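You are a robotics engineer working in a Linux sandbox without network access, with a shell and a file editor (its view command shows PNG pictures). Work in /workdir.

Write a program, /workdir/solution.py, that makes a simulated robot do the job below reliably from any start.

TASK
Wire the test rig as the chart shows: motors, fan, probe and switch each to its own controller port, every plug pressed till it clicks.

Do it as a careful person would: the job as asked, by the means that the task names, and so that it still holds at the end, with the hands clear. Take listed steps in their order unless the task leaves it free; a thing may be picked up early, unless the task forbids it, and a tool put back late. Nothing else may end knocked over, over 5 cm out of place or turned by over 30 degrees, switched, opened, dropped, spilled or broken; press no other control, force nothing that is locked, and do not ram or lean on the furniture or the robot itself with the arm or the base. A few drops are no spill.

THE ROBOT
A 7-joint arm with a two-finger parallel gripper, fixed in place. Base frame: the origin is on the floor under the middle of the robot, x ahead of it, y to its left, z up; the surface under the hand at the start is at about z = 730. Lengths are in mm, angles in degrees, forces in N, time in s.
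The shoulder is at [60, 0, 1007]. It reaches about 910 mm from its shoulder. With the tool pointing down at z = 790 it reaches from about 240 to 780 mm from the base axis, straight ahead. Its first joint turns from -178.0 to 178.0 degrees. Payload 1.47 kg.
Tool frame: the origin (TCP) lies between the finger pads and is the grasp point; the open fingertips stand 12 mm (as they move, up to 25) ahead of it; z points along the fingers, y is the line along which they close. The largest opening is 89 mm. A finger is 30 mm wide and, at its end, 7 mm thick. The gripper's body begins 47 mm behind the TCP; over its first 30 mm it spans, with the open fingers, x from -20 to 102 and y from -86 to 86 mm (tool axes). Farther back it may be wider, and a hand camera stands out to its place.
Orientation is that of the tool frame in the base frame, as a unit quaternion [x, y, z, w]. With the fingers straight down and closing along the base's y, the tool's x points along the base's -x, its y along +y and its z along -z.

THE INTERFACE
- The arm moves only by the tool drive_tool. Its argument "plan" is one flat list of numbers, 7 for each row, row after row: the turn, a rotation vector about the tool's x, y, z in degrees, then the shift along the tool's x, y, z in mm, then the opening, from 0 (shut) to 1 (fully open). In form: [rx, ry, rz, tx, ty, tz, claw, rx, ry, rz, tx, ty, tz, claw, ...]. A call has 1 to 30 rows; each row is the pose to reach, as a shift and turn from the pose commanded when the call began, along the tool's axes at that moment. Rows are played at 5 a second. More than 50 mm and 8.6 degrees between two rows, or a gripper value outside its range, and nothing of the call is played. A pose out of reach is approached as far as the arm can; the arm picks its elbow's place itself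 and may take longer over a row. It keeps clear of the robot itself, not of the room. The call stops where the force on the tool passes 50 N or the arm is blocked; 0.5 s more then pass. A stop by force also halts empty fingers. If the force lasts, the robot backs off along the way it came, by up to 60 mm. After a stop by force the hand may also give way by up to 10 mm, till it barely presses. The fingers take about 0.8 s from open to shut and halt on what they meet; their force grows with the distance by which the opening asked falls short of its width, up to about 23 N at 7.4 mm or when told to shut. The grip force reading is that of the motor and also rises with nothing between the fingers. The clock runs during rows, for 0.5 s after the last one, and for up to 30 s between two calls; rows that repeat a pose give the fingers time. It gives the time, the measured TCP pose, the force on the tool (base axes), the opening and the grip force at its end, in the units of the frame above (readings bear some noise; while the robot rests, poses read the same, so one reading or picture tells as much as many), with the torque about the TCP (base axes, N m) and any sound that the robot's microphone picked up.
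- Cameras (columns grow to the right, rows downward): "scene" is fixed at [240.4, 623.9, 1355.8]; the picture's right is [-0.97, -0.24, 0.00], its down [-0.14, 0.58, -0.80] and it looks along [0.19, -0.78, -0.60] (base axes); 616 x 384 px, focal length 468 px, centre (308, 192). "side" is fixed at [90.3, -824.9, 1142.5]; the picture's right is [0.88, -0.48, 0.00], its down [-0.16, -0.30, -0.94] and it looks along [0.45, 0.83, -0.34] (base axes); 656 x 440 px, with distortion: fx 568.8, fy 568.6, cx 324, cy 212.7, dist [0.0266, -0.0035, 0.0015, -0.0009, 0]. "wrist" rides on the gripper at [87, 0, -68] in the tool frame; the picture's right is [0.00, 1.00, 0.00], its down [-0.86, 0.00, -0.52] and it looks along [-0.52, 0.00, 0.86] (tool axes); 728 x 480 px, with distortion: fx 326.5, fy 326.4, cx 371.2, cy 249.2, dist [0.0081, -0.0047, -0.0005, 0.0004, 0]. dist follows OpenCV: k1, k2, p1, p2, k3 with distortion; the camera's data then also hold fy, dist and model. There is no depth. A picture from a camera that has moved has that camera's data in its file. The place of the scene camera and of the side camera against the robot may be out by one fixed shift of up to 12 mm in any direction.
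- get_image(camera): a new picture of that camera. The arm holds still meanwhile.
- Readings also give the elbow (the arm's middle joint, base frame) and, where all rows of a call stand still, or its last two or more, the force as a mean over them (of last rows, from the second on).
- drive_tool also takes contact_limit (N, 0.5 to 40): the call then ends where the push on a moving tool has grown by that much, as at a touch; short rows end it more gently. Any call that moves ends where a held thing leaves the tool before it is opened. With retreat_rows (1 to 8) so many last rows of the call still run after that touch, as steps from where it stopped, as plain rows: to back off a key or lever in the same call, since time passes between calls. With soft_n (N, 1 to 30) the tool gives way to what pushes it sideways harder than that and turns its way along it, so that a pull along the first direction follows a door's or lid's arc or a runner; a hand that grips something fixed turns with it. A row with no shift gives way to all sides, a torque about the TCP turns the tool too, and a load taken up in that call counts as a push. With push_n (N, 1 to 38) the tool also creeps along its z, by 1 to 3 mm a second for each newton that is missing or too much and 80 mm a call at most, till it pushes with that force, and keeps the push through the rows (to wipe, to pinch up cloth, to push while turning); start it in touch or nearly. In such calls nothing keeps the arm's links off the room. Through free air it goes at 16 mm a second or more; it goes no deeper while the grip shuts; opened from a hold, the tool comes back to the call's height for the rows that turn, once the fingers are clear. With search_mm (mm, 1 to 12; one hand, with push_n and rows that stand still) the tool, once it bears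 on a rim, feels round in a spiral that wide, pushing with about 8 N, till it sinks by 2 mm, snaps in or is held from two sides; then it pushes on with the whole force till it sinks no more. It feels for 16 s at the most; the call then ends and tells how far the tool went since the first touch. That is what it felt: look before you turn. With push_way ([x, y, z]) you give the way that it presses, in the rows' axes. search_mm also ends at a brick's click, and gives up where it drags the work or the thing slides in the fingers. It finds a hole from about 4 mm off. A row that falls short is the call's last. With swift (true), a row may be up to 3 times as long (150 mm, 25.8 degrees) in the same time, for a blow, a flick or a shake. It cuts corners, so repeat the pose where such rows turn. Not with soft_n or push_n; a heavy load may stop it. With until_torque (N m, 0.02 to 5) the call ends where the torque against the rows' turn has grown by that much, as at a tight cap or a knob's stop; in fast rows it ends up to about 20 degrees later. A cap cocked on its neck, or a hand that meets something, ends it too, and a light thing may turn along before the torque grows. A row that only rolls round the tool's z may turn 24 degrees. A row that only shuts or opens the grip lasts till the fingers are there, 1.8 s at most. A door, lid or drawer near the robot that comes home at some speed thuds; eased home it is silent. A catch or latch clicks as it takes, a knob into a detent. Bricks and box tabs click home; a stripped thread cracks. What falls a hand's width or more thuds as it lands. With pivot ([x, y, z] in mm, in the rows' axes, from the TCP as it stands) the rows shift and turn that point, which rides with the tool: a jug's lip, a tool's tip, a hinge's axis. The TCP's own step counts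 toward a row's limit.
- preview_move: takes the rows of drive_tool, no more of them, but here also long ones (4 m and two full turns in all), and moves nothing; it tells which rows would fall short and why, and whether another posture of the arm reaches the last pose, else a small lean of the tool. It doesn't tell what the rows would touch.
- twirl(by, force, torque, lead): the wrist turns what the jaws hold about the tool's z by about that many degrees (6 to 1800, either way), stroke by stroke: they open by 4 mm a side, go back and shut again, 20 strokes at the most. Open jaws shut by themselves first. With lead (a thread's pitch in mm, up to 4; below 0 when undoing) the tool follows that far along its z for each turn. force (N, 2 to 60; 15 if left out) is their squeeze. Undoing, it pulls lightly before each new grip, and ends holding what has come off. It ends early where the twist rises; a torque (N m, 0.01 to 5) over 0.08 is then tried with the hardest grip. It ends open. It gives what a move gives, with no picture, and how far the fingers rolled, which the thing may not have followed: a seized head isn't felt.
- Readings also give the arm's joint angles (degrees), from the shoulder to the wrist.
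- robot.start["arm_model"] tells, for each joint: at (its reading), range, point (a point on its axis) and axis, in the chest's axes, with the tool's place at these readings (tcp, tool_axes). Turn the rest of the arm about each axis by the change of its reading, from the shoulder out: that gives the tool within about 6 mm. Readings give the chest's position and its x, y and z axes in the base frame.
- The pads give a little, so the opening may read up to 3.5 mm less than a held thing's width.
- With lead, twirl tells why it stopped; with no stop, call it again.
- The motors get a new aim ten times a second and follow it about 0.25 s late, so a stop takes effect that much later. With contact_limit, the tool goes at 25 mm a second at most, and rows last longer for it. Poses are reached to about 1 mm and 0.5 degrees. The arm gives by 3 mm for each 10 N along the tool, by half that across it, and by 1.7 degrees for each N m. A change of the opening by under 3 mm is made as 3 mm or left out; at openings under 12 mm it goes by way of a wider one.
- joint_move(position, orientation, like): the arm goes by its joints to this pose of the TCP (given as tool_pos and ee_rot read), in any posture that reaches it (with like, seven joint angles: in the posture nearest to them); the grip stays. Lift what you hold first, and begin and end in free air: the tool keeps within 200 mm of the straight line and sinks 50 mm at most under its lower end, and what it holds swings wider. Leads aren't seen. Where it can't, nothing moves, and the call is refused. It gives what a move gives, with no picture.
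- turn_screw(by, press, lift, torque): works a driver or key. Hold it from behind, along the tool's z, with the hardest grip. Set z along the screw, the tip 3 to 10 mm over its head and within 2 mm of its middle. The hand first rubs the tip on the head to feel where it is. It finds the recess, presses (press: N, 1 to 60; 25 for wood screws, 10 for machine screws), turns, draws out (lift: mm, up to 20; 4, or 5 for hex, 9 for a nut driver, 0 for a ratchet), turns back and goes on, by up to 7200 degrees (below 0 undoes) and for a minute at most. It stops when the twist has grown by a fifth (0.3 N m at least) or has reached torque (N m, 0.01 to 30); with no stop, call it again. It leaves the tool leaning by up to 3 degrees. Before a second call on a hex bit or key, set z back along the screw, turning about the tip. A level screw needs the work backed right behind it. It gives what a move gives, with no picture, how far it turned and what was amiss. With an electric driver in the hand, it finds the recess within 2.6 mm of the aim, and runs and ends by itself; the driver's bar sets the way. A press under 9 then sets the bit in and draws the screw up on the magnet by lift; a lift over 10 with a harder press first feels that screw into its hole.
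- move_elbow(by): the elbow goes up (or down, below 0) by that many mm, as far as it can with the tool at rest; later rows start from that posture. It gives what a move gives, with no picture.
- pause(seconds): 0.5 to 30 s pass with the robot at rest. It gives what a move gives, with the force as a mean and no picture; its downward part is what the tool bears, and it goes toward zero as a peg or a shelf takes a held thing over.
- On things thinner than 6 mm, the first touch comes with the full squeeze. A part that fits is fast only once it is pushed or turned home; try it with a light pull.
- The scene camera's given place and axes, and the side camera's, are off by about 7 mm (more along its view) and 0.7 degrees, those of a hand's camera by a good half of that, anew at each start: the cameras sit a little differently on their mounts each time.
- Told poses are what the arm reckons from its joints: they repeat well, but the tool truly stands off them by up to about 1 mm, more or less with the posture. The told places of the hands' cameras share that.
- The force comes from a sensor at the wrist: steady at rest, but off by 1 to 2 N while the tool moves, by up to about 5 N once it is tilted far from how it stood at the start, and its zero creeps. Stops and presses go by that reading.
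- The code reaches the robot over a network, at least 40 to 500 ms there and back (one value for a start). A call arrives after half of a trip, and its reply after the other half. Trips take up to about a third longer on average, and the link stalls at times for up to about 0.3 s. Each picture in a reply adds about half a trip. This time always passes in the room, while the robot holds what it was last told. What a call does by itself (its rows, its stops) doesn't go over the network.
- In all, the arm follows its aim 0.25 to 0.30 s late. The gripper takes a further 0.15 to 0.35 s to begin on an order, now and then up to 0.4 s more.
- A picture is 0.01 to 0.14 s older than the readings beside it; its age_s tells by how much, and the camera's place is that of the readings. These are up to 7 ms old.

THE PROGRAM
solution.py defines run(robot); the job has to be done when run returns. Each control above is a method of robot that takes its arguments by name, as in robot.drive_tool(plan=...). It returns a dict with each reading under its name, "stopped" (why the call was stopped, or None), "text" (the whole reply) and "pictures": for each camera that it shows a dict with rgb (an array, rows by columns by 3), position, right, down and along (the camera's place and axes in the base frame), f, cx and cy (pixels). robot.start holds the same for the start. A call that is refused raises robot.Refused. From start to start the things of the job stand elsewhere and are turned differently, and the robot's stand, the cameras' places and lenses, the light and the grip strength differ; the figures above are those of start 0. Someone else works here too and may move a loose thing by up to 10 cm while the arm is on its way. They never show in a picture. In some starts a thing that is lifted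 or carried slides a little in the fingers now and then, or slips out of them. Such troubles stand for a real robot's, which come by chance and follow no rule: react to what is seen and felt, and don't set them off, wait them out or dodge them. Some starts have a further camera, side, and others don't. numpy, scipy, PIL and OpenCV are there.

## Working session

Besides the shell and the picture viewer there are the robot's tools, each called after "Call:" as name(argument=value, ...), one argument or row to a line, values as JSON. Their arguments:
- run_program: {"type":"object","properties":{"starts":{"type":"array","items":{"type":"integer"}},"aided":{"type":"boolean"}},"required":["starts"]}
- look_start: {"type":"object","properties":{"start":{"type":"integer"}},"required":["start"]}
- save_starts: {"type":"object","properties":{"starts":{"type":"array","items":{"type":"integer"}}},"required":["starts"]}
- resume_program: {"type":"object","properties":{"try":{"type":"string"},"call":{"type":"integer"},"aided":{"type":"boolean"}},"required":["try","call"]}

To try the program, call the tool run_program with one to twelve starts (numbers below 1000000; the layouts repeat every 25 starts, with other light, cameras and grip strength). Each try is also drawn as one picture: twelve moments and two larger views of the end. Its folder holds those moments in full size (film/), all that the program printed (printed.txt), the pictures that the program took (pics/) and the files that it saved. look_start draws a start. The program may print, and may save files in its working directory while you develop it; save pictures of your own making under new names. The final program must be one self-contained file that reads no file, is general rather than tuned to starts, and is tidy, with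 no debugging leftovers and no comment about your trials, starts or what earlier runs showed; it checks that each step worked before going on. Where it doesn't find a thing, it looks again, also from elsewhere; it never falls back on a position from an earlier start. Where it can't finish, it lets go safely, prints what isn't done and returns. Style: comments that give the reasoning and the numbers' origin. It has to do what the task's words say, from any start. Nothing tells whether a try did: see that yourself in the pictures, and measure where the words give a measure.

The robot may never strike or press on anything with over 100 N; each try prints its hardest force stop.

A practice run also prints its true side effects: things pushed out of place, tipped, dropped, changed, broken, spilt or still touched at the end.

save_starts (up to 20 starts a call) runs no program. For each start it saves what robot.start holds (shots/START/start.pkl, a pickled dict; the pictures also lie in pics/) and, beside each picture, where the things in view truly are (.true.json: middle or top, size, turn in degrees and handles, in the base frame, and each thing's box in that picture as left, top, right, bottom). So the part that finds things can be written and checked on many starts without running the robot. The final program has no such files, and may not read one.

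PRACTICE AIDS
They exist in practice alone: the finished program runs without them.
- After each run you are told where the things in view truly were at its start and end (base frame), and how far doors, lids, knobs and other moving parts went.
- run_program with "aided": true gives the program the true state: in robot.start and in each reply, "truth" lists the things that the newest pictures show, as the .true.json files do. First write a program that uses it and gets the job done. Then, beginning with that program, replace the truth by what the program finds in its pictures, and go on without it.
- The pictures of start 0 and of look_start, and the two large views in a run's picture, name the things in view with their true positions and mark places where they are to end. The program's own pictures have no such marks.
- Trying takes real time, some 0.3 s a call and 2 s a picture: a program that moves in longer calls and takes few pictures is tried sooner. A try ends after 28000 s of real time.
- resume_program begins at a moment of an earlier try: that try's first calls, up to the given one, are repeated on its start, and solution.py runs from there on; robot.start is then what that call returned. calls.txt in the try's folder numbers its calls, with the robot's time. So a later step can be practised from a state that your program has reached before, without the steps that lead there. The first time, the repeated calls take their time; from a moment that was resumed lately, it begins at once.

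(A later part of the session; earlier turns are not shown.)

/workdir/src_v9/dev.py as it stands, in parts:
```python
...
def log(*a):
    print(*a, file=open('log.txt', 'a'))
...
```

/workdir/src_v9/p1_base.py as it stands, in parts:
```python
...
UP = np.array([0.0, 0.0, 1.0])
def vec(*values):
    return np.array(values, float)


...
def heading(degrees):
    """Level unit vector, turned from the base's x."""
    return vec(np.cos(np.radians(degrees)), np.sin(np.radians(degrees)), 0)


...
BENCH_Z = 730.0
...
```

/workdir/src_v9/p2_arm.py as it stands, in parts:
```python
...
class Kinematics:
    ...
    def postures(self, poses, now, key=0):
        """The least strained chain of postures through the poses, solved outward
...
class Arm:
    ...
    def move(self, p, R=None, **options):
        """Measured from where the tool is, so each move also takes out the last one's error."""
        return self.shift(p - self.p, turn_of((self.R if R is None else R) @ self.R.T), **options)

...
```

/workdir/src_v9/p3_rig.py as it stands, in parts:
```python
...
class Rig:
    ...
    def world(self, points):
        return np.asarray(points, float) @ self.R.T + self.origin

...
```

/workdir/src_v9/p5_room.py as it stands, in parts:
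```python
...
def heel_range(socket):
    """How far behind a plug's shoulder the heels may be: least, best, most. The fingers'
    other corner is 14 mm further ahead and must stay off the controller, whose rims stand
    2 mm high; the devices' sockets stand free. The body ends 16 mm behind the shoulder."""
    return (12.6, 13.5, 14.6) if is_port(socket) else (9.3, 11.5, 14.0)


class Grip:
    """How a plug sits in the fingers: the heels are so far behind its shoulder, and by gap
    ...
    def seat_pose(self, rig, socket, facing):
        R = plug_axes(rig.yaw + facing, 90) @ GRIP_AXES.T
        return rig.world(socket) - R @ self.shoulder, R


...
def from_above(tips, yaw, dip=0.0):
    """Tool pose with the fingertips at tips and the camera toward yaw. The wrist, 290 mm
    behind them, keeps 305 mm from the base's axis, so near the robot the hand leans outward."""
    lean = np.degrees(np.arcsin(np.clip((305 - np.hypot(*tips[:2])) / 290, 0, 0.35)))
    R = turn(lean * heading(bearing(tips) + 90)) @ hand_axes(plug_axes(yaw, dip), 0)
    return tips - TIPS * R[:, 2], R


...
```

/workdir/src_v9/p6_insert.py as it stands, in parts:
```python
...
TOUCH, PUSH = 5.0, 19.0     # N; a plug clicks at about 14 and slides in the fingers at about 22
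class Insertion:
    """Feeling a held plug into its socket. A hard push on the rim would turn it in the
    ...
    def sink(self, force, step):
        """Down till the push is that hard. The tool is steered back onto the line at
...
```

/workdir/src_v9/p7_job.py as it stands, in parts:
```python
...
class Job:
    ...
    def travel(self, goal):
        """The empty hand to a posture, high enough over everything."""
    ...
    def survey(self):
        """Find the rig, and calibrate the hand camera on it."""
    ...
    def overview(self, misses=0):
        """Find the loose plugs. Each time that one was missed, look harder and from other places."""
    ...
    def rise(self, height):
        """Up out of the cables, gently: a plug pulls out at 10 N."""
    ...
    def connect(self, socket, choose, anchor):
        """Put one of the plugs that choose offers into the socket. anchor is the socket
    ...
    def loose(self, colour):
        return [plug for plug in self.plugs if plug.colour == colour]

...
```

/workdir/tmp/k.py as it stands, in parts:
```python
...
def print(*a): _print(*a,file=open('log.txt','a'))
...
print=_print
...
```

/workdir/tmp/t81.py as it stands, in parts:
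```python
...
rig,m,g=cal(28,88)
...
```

View /workdir/tmp/a.png

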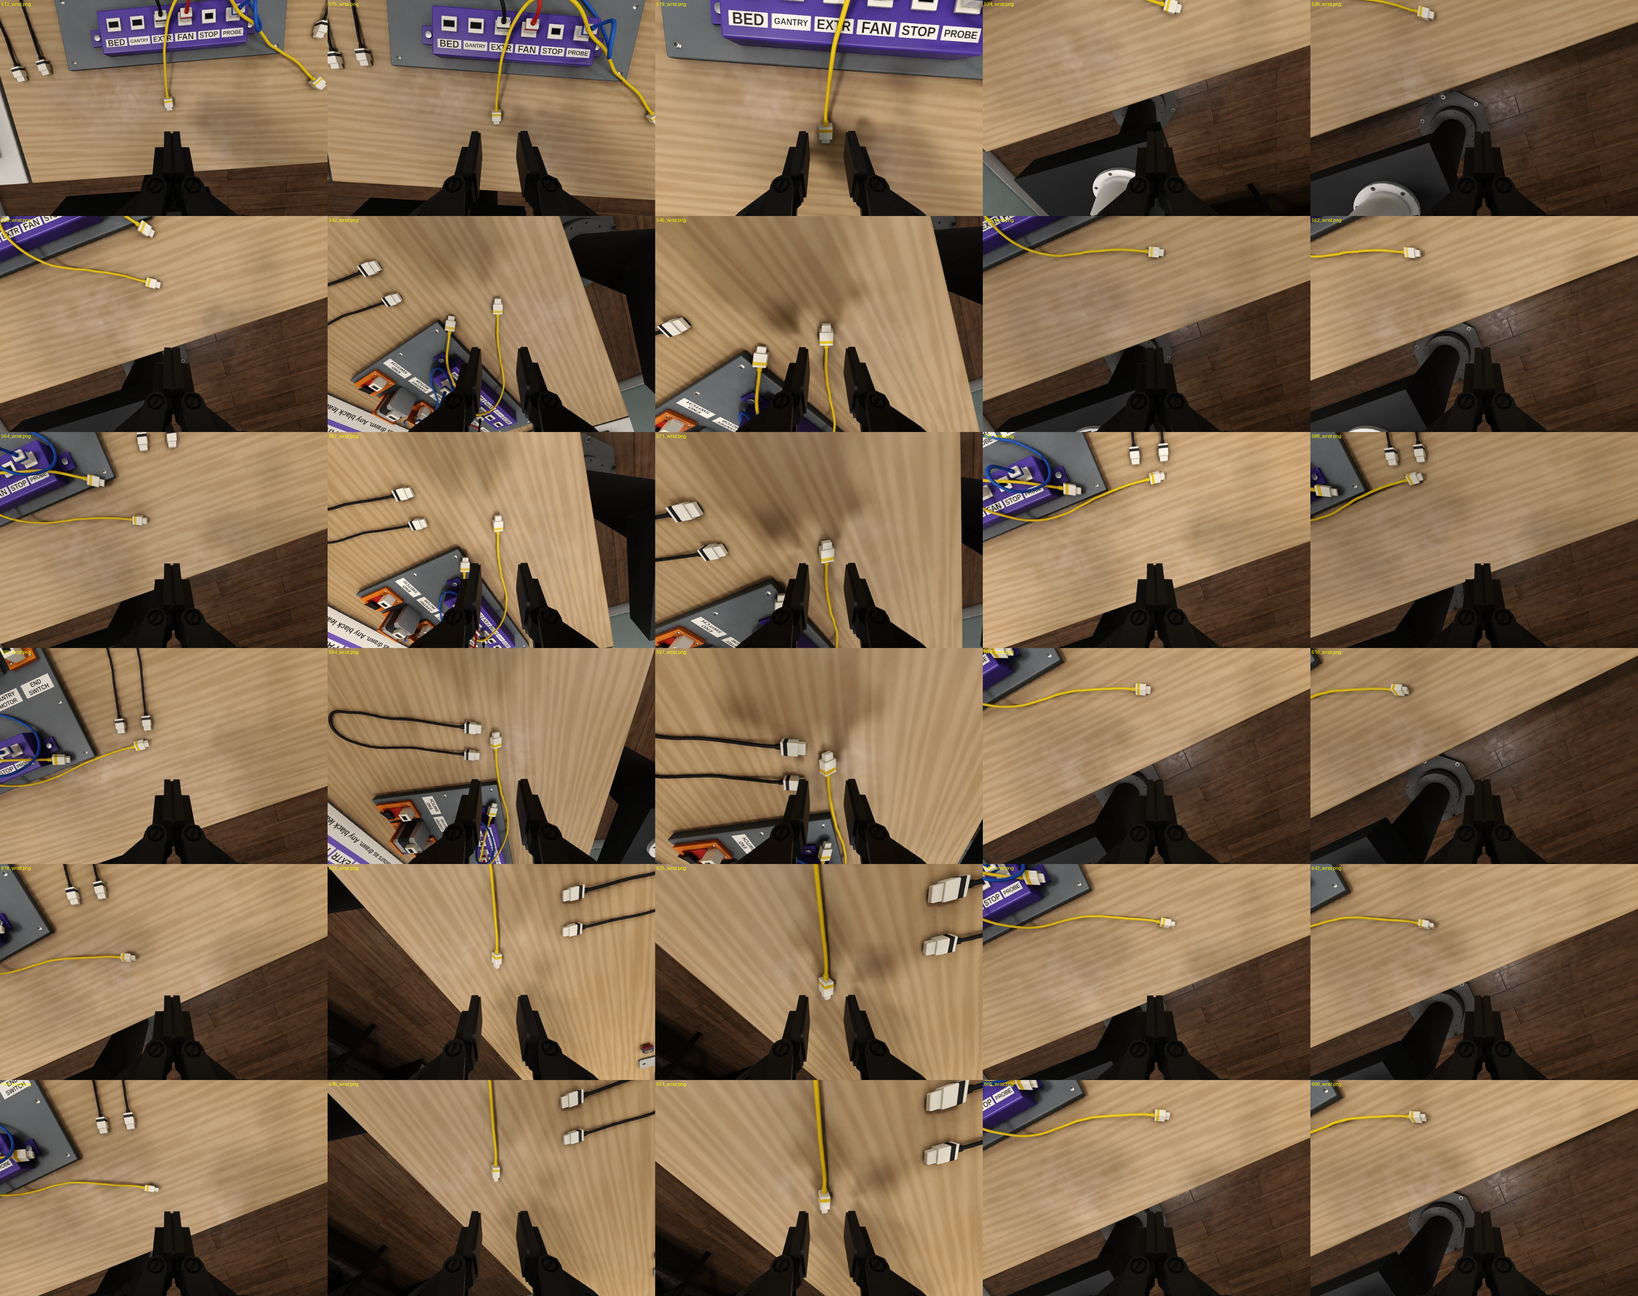

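```bash
cd /workdir; cat src/p5_room.py; cat res.py; cat build.py; sed -n 700,760p src/p7_job.py; python - <<'E'
import json,glob
f=sorted(glob.glob('shots/*/pics/*wrist*.true.json'))[0]
print(open(f).read()[:900])
E
```

```text
# ---------------------------------------------------------------- room for the hand

def block(xs, ys, zs, spacing=12):
    """Points through a box, at most so far apart."""
    spans = [np.linspace(a, b, int(np.ceil((b - a) / spacing)) + 1) for a, b in (xs, ys, zs)]
    return np.stack(np.meshgrid(*spans), -1).reshape(-1, 3)


# The hand without its fingers, measured in the room cameras' pictures.
HAND = np.vstack([
    block((-20, 20), (-65, 65), (-93, -47)),        # linkage and body
    block((-59, -36), (-18, 18), (-135, -93)),      # box under the hand
    block((78, 113), (-14, 14), (-90, -64)),        # camera
    block((-42, 42), (-42, 42), (-260, -136))])     # wrist
TIPS = 25.0     # the nearly shut fingers end so far ahead of the TCP
FINGER = block((-15, 15), (0, 7), (-47, TIPS))
GRASP_OPENING = 30.0        # leaves 8 mm beside a plug
NARROW_OPENING = 24.0       # leaves 3 mm beside its diagonal


def obstacles(rig, standing=(), lying=()):
    """Boxes in the rig's frame: x from, x to, y from, y to, top. standing are the
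    sockets that hold a plug, lying are loose plugs."""
    boxes = [(-50, 180, -172, 172, PLATE_TOP), (-33, 19, -100, 100, CONTROLLER_TOP), (104, 180, -162, 162, 32),
             (-20, 6, -118, 118, 19),                                    # the controller's ears
             (-400, 400, 345, 900, 45), (-400, 400, -900, -470, 45)]     # other people's things
    boxes += [(104, 165, sy - 21, sy + 21, 54) for _, _, (_, sy, sz) in WIRING.values() if sz > 54]     # motors
    boxes += [(sx - 5, sx + 5, sy - 7, sy + 7, sz + 22) for sx, sy, sz in standing]
    heads = (rig.local(plug.point(-5, 0, 0)) for plug in lying)
    return boxes + [(x - 8, x + 8, y - 8, y + 8, z + 5) for x, y, z in heads]


def height_over(rig, points, boxes, margin=3):
    """How high the points are over what is under them or within the margin beside them."""
    x, y, z = np.moveaxis(rig.local(points), -1, 0)
    floor = np.zeros(x.shape)
    for x0, x1, y0, y1, top in boxes:
        floor = np.maximum(floor, top * ((x > x0 - margin) & (x < x1 + margin) & (y > y0 - margin) & (y < y1 + margin)))
    return z - floor


def clearance(rig, p, R, boxes, opening=GRASP_OPENING, margin=3):
    """Least gap between the hand and the things under it, or the chart."""
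    finger = FINGER + vec(0, opening / 2, 0)
    points = p + np.vstack([HAND, finger, finger * vec(1, -1, 1)]) @ R.T
    x, y, z = rig.local(points).T
    # The chart leans back from a foot 200 mm behind the ports; askew, its ends come nearer.
    chart = 200 - 0.2 * np.minimum(abs(y), 280) + 0.35 * z - x
    return min(height_over(rig, points, boxes, margin).min(), np.where((abs(y) < 290) & (z < 330), chart, np.inf).min())


def headroom(rig, p, R):
    """Margin for quick moves: 50 mm from anything solid. The leads arch up to 220 mm
    over the rig, but they yield, so that counts less."""
    x, y, z = rig.local(p + np.vstack([HAND[::3], FINGER]) @ R.T).T
    return min((z - 220 * ((x > -50) & (abs(y) < 200))).min() / 3, clearance(rig, p, R, obstacles(rig)) - 50)


def view_pose(target, distance, yaw, lean):
    """Tool pose that shows the target in the middle of the part of the picture which
    the fingers leave free. With lean 19 the camera is right above it."""
    R = hand_axes(plug_axes(yaw), lean)
    return target - R @ (CAMERA + distance * vec(-np.sin(np.radians(19)), 0, np.cos(np.radians(19)))), R


# A plug lies flat but goes in nose down, so one grip has to serve both. The hand
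# leans 62 degrees when it picks, which lets the box under it clear the rig's plate,
# and then stands 28 degrees from upright, which keeps the camera off the rig.
LEAN = 62.0
HEEL = vec(-15, 0, TIPS)    # the finger's corner that is lowest at the pick
HEEL_GAP = 0.6              # between that corner and the bench as the fingers shut
GRIP_AXES = hand_axes(np.eye(3), LEAN).T        # a held plug's nose, side and top in the tool's frame


def is_port(socket):
    return socket[0] == 0


def heel_range(socket):
    """How far behind a plug's shoulder the heels may be: least, best, most. The fingers'
    other corner is 14 mm further ahead and must stay off the controller, whose rims stand
    2 mm high; the devices' sockets stand free. The body ends 16 mm behind the shoulder."""
    return (12.6, 13.5, 14.6) if is_port(socket) else (9.3, 11.5, 14.0)


class Grip:
    """How a plug sits in the fingers: the heels are so far behind its shoulder, and by gap
    over the face that it lay on."""

    def __init__(self, behind, on_side, gap=HEEL_GAP):
        self.behind, self.on_side, self.gap = behind, on_side, gap
        self.width, self.height = (BODY_HEIGHT, BODY_WIDTH) if on_side else (BODY_WIDTH, BODY_HEIGHT)
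        self.shoulder = HEEL + GRIP_AXES @ vec(behind, 0, self.height / 2 - gap)

    def measured(self, view, reach):
        """The grip that the view shows, within reach mm of this one; None if no plug shows."""
        p, R = view.picture["tcp"], view.picture["tool"]
        nose, side, top = (R @ GRIP_AXES).T
        shift = band_place(view, p + R @ self.shoulder + top * self.height / 2, nose, side, reach)
        return None if shift is None else Grip(self.behind + shift, self.on_side, self.gap)

    def facings(self):
        """Where the camera may be from the socket, in degrees from the rig's x: the mouths
        are long in y, and toward the chart there is no room."""
        return (90, -90) if self.on_side else (180,)

    def seat_pose(self, rig, socket, facing):
        R = plug_axes(rig.yaw + facing, 90) @ GRIP_AXES.T
        return rig.world(socket) - R @ self.shoulder, R


def pick_pose(rig, plug, behind, roll=0.0):
    """The fingers' heels just off the ground, so far behind the plug's shoulder."""
    R = hand_axes(plug_axes(plug.yaw, 0, roll), LEAN)
    heel = plug.p - behind * heading(plug.yaw)
    raised = HEEL_GAP + (NARROW_OPENING / 2 + 7) * abs(np.sin(np.radians(roll)))
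    return vec(heel[0], heel[1], rig.support(plug.middle) + raised) - R @ HEEL, R


def lift_of(rig, plug):
    """How far its cable holds the part that the fingers take off the ground."""
    return plug.point(-12, 0, 0)[2] - rig.support(plug.middle) - (BODY_WIDTH if plug.on_side else BODY_HEIGHT) / 2


def from_above(tips, yaw, dip=0.0):
    """Tool pose with the fingertips at tips and the camera toward yaw. The wrist, 290 mm
    behind them, keeps 305 mm from the base's axis, so near the robot the hand leans outward."""
    lean = np.degrees(np.arcsin(np.clip((305 - np.hypot(*tips[:2])) / 290, 0, 0.35)))
    R = turn(lean * heading(bearing(tips) + 90)) @ hand_axes(plug_axes(yaw, dip), 0)
    return tips - TIPS * R[:, 2], R


class Pinch:
    """A grip from above, so far along a plug from its middle: on its body where there
    is room beside that, else on its ends, its nose or the cable behind it. Once
    the fingers have shut, the plug heads to yaw."""

    def __init__(self, p, R, opening, along, yaw):
        self.p, self.R, self.opening, self.along, self.yaw = p, R, opening, along, yaw

    def flipped(self):
        return Pinch(self.p, self.R @ turn([0, 0, 180]), self.opening, self.along, self.yaw)


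def pinches(rig, plug, boxes, scatter):
    """The pinches that fit around a plug, best first. scatter stirs up their order."""
    stations = np.arange(-50, 15.0, 2)
    on_cable, on_body = np.maximum(0, -14 - stations), abs(stations) <= BODY_LENGTH / 2
    across = (BODY_WIDTH * abs(plug.axes[2, 2]) + BODY_HEIGHT * abs(plug.axes[2, 1])) / 2
    # Behind its thick end the cable may bend away or sag, down to the ground.
    half = np.select([on_body, stations > 0], [max(across, 5), 6], 2.5 + 0.22 * on_cable)
    line = plug.middle + np.outer(stations, plug.axes[:, 0])
    line[:, 2] = np.maximum(line[:, 2] - 0.3 * on_cable, rig.support(line) + 1.75)
    along, aside = np.mgrid[-36:19:3, -6:7:2].reshape(2, -1)
    by_body = abs(along) <= 15
    noise, options = np.random.default_rng(int(100 * scatter)), []
    tilts = {0, np.clip(plug.dip, -20, 40) * (abs(plug.dip) > 8)}
    for tilt, skew, opening in product(tilts, (0, -20, 20), (30, 24, 18, 13)):
        R = from_above(plug.middle, plug.yaw + skew, tilt)[1]
        if np.hypot(*(plug.middle - 290 * R[:, 2])[:2]) < 280:
            continue
        tips = plug.middle + np.outer(along, plug.axes[:, 0]) + np.outer(aside, R[:, 1])
        # On the body the tips stay 4 mm off the ground, so that other cables pass under them.
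        tips[:, 2] = np.where(by_body, np.maximum(tips[:, 2] - 6, rig.support(plug.middle) + 3.8), tips[:, 2] - 14)
        swept = tips[:, None] + block((-15, 15), (-opening / 2 - 7, opening / 2 + 7), (0, 0), 6) @ R.T
        tight, roomy = (np.minimum(height_over(rig, swept, boxes, margin).min(1), 0) for margin in (1.5, 4))
        tips[:, 2] -= tight
        x, y, z = np.moveaxis((line - tips[:, None]) @ R, -1, 0)
        gap = np.where(abs(x) < 17, opening / 2 - abs(y) - half, np.inf).min(1)
        # How deep the best held 6 mm of the lead lie between the pads.
        bite = np.sort(np.where(abs(x) < 14, 3 * on_body - z, -np.inf), 1)[:, -3]
        merit = (np.minimum(bite, 4) + np.minimum(gap, 5) + 3 * by_body + 2 * (roomy > tight - 1)
                 - 0.06 * abs(along) - 0.05 * abs(skew) - 0.08 * abs(tilt - plug.dip) - 0.1 * abs(aside))
        merit += scatter * noise.normal(size=len(merit))
        options += [(merit[k], Pinch(tips[k] - TIPS * R[:, 2], R, opening, along[k], plug.yaw + skew))
                    for k in np.flatnonzero((bite > 1.2) & (gap > 1))]
    # Along a wall no finger fits beside the plug. It is taken end to end from its free side,
    # a little askew: the rear finger overlaps the body by 3 mm and so passes beside the cable.
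    for side, skew in product((1, -1), (14, 5) if abs(plug.dip) < 25 else ()):
        corner = plug.point(-BODY_LENGTH, 0, 0) + (across - 3) * heading(plug.yaw + side * 90)
        ahead, out = plug.yaw - side * skew, plug.yaw + side * (90 - skew)
        tips = corner + (BODY_LENGTH + NOSE_LENGTH) / 2 * heading(ahead) + 15 * heading(out)
        tips[2] = max(min(corner[2], plug.point(NOSE_LENGTH, 0, 0)[2]) - 6, rig.support(plug.middle) + 2)
        options.append((7 + skew / 20 + scatter * noise.normal(), Pinch(*from_above(tips, out), 38, 3, plug.yaw)))
    return [pinch for _, pinch in sorted(options, key=lambda option: -option[0])]


def carry_poses(pick, seat, top):
    """From over the pick to over the seat at the height top: nose down, then about. The
    plug draws near before it rises far, since its lead may be fast at the other end."""
    start, yaw = pick[0] + 45 * UP, bearing(pick[1][:, 2])
    about = wrap(bearing(seat[1][:, 0]) - yaw)
    turns = max(2, int(np.ceil(abs(about) / 50)))
    steps = [(0, 0, 0, 0), (0.08, 0.2, 30, 0), (0.17, 0.35, 60, 0), (0.28, 0.5, 90, 0)]
    steps += [(0.28 + 0.72 * k / turns, min(1, 0.5 + k / turns), 90, about * k / turns) for k in range(1, turns + 1)]
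    return [(vec(*(start + (seat[0] - start) * along)[:2], start[2] + (top - start[2]) * up),
             hand_axes(plug_axes(yaw + turned, dip), LEAN)) for along, up, dip, turned in steps]

MODEL = {'at': [-103.58, -41.63, 60.68, 116.08, 35.4, 87.94, 127.94], 'range': [[-175.0, 175.0], [-116.0, 118.0], [-175.0, 175.0], [-3.0, 181.0], [-175.0, 175.0], [-95.0, 178.0], [-175.0, 175.0]], 'point': [[60.0, 0.0, 0.0], [60.0, 0.0, 0.0], [105.7, 189.2, 219.0], [145.7, 159.8, 236.1], [393.3, -84.0, 286.7], [393.3, -84.0, 286.7], [440.0, -143.9, 189.7]], 'axis': [[0.0, 0.0, 1.0], [0.972, -0.2348, 0.0], [0.156, 0.6458, 0.7474], [0.629, 0.5185, -0.5793], [0.6155, -0.7873, -0.0364], [0.7878, 0.6159, -0.0004], [-0.0007, 0.0001, -1.0]], 'slides': [False, False, False, False, False, False, False], 'tcp': [439.9, -143.8, 39.9], 'tool_axes': [[-1.0, -0.0014, 0.0007], [-0.0014, 1.0, 0.0001], [-0.0007, 0.0001, -1.0]]}
def resumed(robot, rig, mount, gain, filled=()):
    robot.start.setdefault("arm_model", MODEL)
    job = Job(robot); job.rig, job.mount, job.gain, job.filled = Rig(*rig), vec(*mount), vec(*gain), list(filled)
    return job
import sys,re,glob
# usage: build.py final | build.py [extra.py ...]
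parts=sorted(glob.glob('/workdir/src/p[0-9]*.py'))
src=[open(p).read() for p in parts]
if sys.argv[1:]==['final']:
    s=''.join(l for l in ''.join(src).splitlines(True) if not l.rstrip().endswith('#dev'))
else:
    s=src[0]+open('/workdir/src/dev.py').read()+''.join(src[1:])+''.join('\n\n'+open(f).read() for f in sys.argv[1:])
open('/workdir/solution.py','w').write(s)
compile(s,'solution.py','exec');print(len(s.splitlines()),'lines')

    def due(self, turns):
        """The leads that can be taken up now, the most urgent first."""
        # With two black leads half wired, their loose ends could not be told apart.
        begun = [WIRING[name][0] for name in ORDER if self.ends_in(name) == 1]
        due = [name for name in ORDER if turns[name] < 2 and self.ends_in(name) == (WIRING[name][0] in begun)]
        # A lead that has been dragged onto the rig is in the others' way.
        dragged = {name for name in due if self.on_rig(self.loose(WIRING[name][0]))}
        return sorted(due, key=lambda name: (turns[name], -self.ends_in(name), name not in dragged))

    def work(self):
        """Wire lead after lead, and give each that fails a second turn."""
        turns = dict.fromkeys(ORDER, 0)
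        for _ in range(2 * len(ORDER) + LIFTS + 2):
            try:
                if self.stale:
                    self.overview()
                due = self.due(turns)
                if not due or self.arm.time > PATIENCE:
                    return
                name = due[0] if self.ends_in(due[0]) else self.topmost(due)
                if name:
                    turns[name] += 1
                    log("WIRE", name, round(self.arm.time))  #dev
                    self.wire(name)
            except Trouble as trouble:
                log("TROUBLE", trouble)  #dev
                print(f"Trouble: {trouble}.")
                self.stale = True
                self.let_go()


def run(robot):
    job = Job(robot)
    try:
        job.survey()
        job.work()
        job.travel(NEUTRAL)
    except Trouble as trouble:
        print(f"Stopped: {trouble}.")
    for name in ORDER:
        if job.ends_in(name) < 2:
            print(f"Not wired: {name}.")
    print(len(job.filled), "".join(s[0] for s in job.arm.sounds), "loose", len(job.plugs))  #dev
{"time_s": 0.0, "things": [{"name": "black motor lead", "centre": [600.0, 149.0, 732.0], "corners": [[497.0, 156.0, 735.0], [673.0, 111.0, 732.0], [682.0, 146.0, 732.0], [515.0, 196.0, 735.0]], "top_z": 735.0, "box": [377, 245, 444, 344]}, {"name": "motor lead plug", "centre": [503.0, 201.0, 735.0], "size": [14.0, 10.0, 29.0], "yaw": -115.0, "tilt": 90, "foot_top_z": [730.0, 740.0], "box": [440, 238, 458, 258]}, {"name": "motor lead plug", "centre": [485.0, 161.0, 735.0], "size": [14.0, 10.0, 29.0], "yaw": -115.0, "tilt": 90, "foot_top_z": [730.0, 740.0], "box": [411, 225, 429, 246]}, {"name": "red fan lead", "centre": [331.0, -7.0, 734.0], "corners": [[293.0, -200.0, 735.0], [293.0, -200.0, 735.0], [370.0, 187.0, 735.0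], [370.0, 187.0, 735.0]], "top_z": 737.0, "box": [73, 69, 449, 148]}, {"name": "fan lead plug", "centre": [372.0, 200.0, 735.0], "size": [14.0, 10.0, 29.0], "yaw": 169.0,
```

```bash
cd /workdir && cat src/dev.py; cat > xlatch.py <<'E'
def truth_of(job, socket, tag):
    seen = None
    for cam in ("wrist", "scene"):
        r = job.arm.robot.get_image(camera=cam)
        if r.get("heard"): log("heard in picture", r["heard"])
        t = r.get("truth")
        t = t["things"] if isinstance(t, dict) and "things" in t else t
        if isinstance(t, dict): t = sum((v if isinstance(v, list) else v.get("things", []) for v in t.values()), [])
        for th in t or []:
            if "plug" in th["name"] and np.linalg.norm(vec(*th["centre"]) - job.rig.world(socket)) < 25:
                seen = th
        if seen: break
    log("T", tag, seen and (vec(*seen["centre"]) - job.rig.world(socket), seen.get("tilt"), seen.get("foot_top_z")), job.arm.sounds)
    return seen

def repress(job, socket):
    arm = job.arm
    grip = Grip(heel_range(socket)[1], False)
    p, R = grip.seat_pose(job.rig, socket, 180)
    chain = job.kinematics.postures([(p + 150 * UP, R), (p, R)], arm.q, key=1)[0]
    job.travel(chain[0])
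    arm.grip(24)
    arm.move(p + 45 * UP, R, step=12, contact_limit=8)
    arm.move(p + 3 * UP, R, step=4, contact_limit=5)
    log("re-grip at", arm.p - p, arm.stopped)
    arm.grip(0)
    log("opening", arm.opening)
    truth_of(job, socket, "gripped")
    ins = Insertion(arm, p, R)
    ins.sink(PUSH, 1.5)
    truth_of(job, socket, "pressed")
    return ins

def run(robot):
    job = Job(robot); arm = job.arm
    job.survey(); job.overview()
    port = (0, -16, 40)
    job.connect(port, lambda _: job.loose("red"), None)
    log("STATE", job.rig.origin, job.rig.yaw, job.mount, job.gain)
    truth_of(job, port, "seated")
    for way in ((180, 270) if job.rig.origin[0] < 520 else (270, 180)):
        arm.grip(0)
        d = heading(way)
        home = job.rig.world((0, -16, 55)) - 24 * d
        p, R = from_above(home, way + 90 if way == 180 else 0)
        chain = job.kinematics.postures([(p + 150 * UP, R), (p, R)], arm.q, key=1)[0]
        job.travel(chain[0])
        arm.move(p, R, step=10, contact_limit=6, hold=1)
        for F in (1.5, 3, 4.5, 6, 8, 11, 15):
            arm.move(p, R, step=5, hold=2)
            rest = arm.force
            arm.move(p + 8 * d, R, step=4, hold=1)
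            for k in range(9, 40):
                if (rest - arm.force) @ d > F: break
                arm.move(p + k * d, R, hold=1)
            truth_of(job, port, f"way {way} load {(rest - arm.force) @ d:.1f} at {k}")
            arm.move(p, R, step=5, hold=2)
            th = truth_of(job, port, "   free")
            if arm.sounds[-1] == "pop" or (th and th["centre"][2] > 779.5) or k == 39: break
        job.rise(BENCH_Z + 250)
        if not th: return
        ins = repress(job, port)
        ins.sink(-99, 0)
        arm.move(arm.p + (0.2 * (arm.force[2] - ins.rest)) * UP, hold=1)
        if way == 270 and job.rig.origin[0] < 520 or way == 180 and job.rig.origin[0] > 520:
            # straight pull
            for k in range(14):
                arm.move(arm.p + 0.7 * UP, hold=1)
                truth_of(job, port, f"pull {arm.force[2] - ins.rest:.1f} hand {arm.p[2] - ins.seat[2]:.1f}")
                if arm.sounds[-1] == "pop": break
            for k in range(8):
                arm.move(arm.p - 0.7 * UP, hold=1)
                truth_of(job, port, f"back {arm.force[2] - ins.rest:.1f} hand {arm.p[2] - ins.seat[2]:.1f}")
                if arm.force[2] - ins.rest > 1.5: break
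        arm.grip(24)
        job.rise(BENCH_Z + 250)
        truth_of(job, port, "released")
E
python build.py xlatch.py
```

```text
import pickle, time
np.set_printoptions(suppress=True, linewidth=220, precision=1)
_SHOTS = [0]
def log(*a):
    print(*a, file=open('log.txt', 'a'))
def keep(shot, reply):
    _SHOTS[0] += 1
    shot['n'] = _SHOTS[0]
    pickle.dump({**shot, 'truth': reply.get('truth')}, open('v%03d.pkl' % _SHOTS[0], 'wb'))
    log('PIC', _SHOTS[0])
2061 lines
```

Call:
run_program(
  starts=[0,5],
  aided=true,
)

```text
start 0: the program ran to its end; ended at 347 s after 227 calls; force stops 1, the hardest at 50 N; side effects: none; picture: runs/035_start0/film.png
truly, at the start (base frame, mm): black motor lead middle [600.0, 149.0, 732.0]; motor lead plug middle [503.0, 201.0, 735.0], turned -115.0 degrees; motor lead plug middle [485.0, 161.0, 735.0], turned -115.0 degrees; red fan lead middle [331.0, -7.0, 734.0]; fan lead plug middle [372.0, 200.0, 735.0], turned 169.0 degrees; fan lead plug middle [290.0, -214.0, 735.0], turned -10.0 degrees; black motor lead middle [354.0, -152.0, 733.0]; motor lead plug middle [312.0, 55.0, 735.0], turned -169.0 degrees; motor lead plug middle [400.0, -357.0, 735.0], turned 12.0 degrees; blue probe lead middle [425.0, -45.0, 732.0]; probe lead plug middle [427.0, 166.0, 735.0], turned 180.0 degrees; probe lead plug middle [424.0, -257.0, 735.0], turned 0.0 degrees; black motor lead middle [614.0, -358.0, 732.0]; motor lead plug middle [512.0, -310.0, 735.0], turned -104.0 degrees; motor lead plug middle [501.0, -353.0, 735.0], turned -104.0 degrees; yellow switch lead middle [339.0, -120.0, 732.0]
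truly, at the end (base frame, mm): black motor lead middle [600.0, 149.0, 732.0]; motor lead plug middle [503.0, 201.0, 735.0], turned -115.0 degrees; motor lead plug middle [485.0, 161.0, 735.0], turned -115.0 degrees; red fan lead middle [459.0, 44.0, 758.0]; fan lead plug middle [357.0, 195.0, 739.0], turned 54.0 degrees; fan lead plug middle [488.0, -121.0, 778.0], turned -101.0 degrees; black motor lead middle [354.0, -152.0, 733.0]; motor lead plug middle [312.0, 55.0, 735.0], turned -169.0 degrees; motor lead plug middle [400.0, -357.0, 735.0], turned 12.0 degrees; blue probe lead middle [425.0, -45.0, 732.0]; probe lead plug middle [427.0, 166.0, 735.0], turned 180.0 degrees; probe lead plug middle [424.0, -257.0, 735.0], turned 0.0 degrees; black motor lead middle [614.0, -358.0, 732.0]; motor lead plug middle [512.0, -310.0, 735.0], turned -104.0 degrees; motor lead plug middle [501.0, -353.0, 735.0], turned -104.0 degrees; yellow switch lead middle [339.0, -120.0, 732.0]

start 5: the program ran to its end; ended at 493 s after 364 calls; force stops 0; side effects: none; picture: runs/035_start5/film.png
truly, at the start (base frame, mm): black motor lead middle [694.0, 296.0, 732.0]; motor lead plug middle [596.0, 344.0, 735.0], turned -113.0 degrees; motor lead plug middle [579.0, 303.0, 735.0], turned -113.0 degrees; red fan lead middle [382.0, 69.0, 732.0]; fan lead plug middle [382.0, 281.0, 735.0], turned -180.0 degrees; fan lead plug middle [383.0, -142.0, 735.0], turned 0.0 degrees; black motor lead middle [451.0, -10.0, 732.0]; motor lead plug middle [417.0, 198.0, 735.0], turned -170.0 degrees; motor lead plug middle [487.0, -218.0, 735.0], turned 10.0 degrees; blue probe lead middle [510.0, 44.0, 732.0]; probe lead plug middle [504.0, 255.0,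 735.0], turned -178.0 degrees; probe lead plug middle [517.0, -168.0, 735.0], turned 2.0 degrees; black motor lead middle [679.0, -217.0, 732.0]; motor lead plug middle [600.0, -136.0, 735.0], turned -124.0 degrees; motor lead plug middle [575.0, -172.0, 735.0], turned -124.0 degrees; yellow switch lead middle [446.0, 129.0, 734.0]
truly, at the end (base frame, mm): black motor lead middle [694.0, 296.0, 732.0]; motor lead plug middle [596.0, 344.0, 735.0], turned -113.0 degrees; motor lead plug middle [579.0, 303.0, 735.0], turned -113.0 degrees; red fan lead middle [574.0, 182.0, 760.0]; fan lead plug middle [405.0, 283.0, 738.0], turned -105.0 degrees; fan lead plug middle [614.0, 48.0, 776.0], turned -101.0 degrees; black motor lead middle [452.0, -10.0, 732.0]; motor lead plug middle [417.0, 198.0, 735.0], turned -170.0 degrees; motor lead plug middle [487.0, -218.0, 735.0], turned 10.0 degrees; blue probe lead middle [510.0, 44.0, 732.0]; probe lead plug middle [504.0, 255.0, 735.0], turned -178.0 degrees; probe lead plug middle [517.0, -168.0, 735.0], turned 2.0 degrees; black motor lead middle [679.0, -217.0, 732.0]; motor lead plug middle [600.0, -136.0, 735.0], turned -124.0 degrees; motor lead plug middle [575.0, -172.0, 735.0], turned -124.0 degrees; yellow switch lead middle [446.0, 128.0, 733.0]
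```

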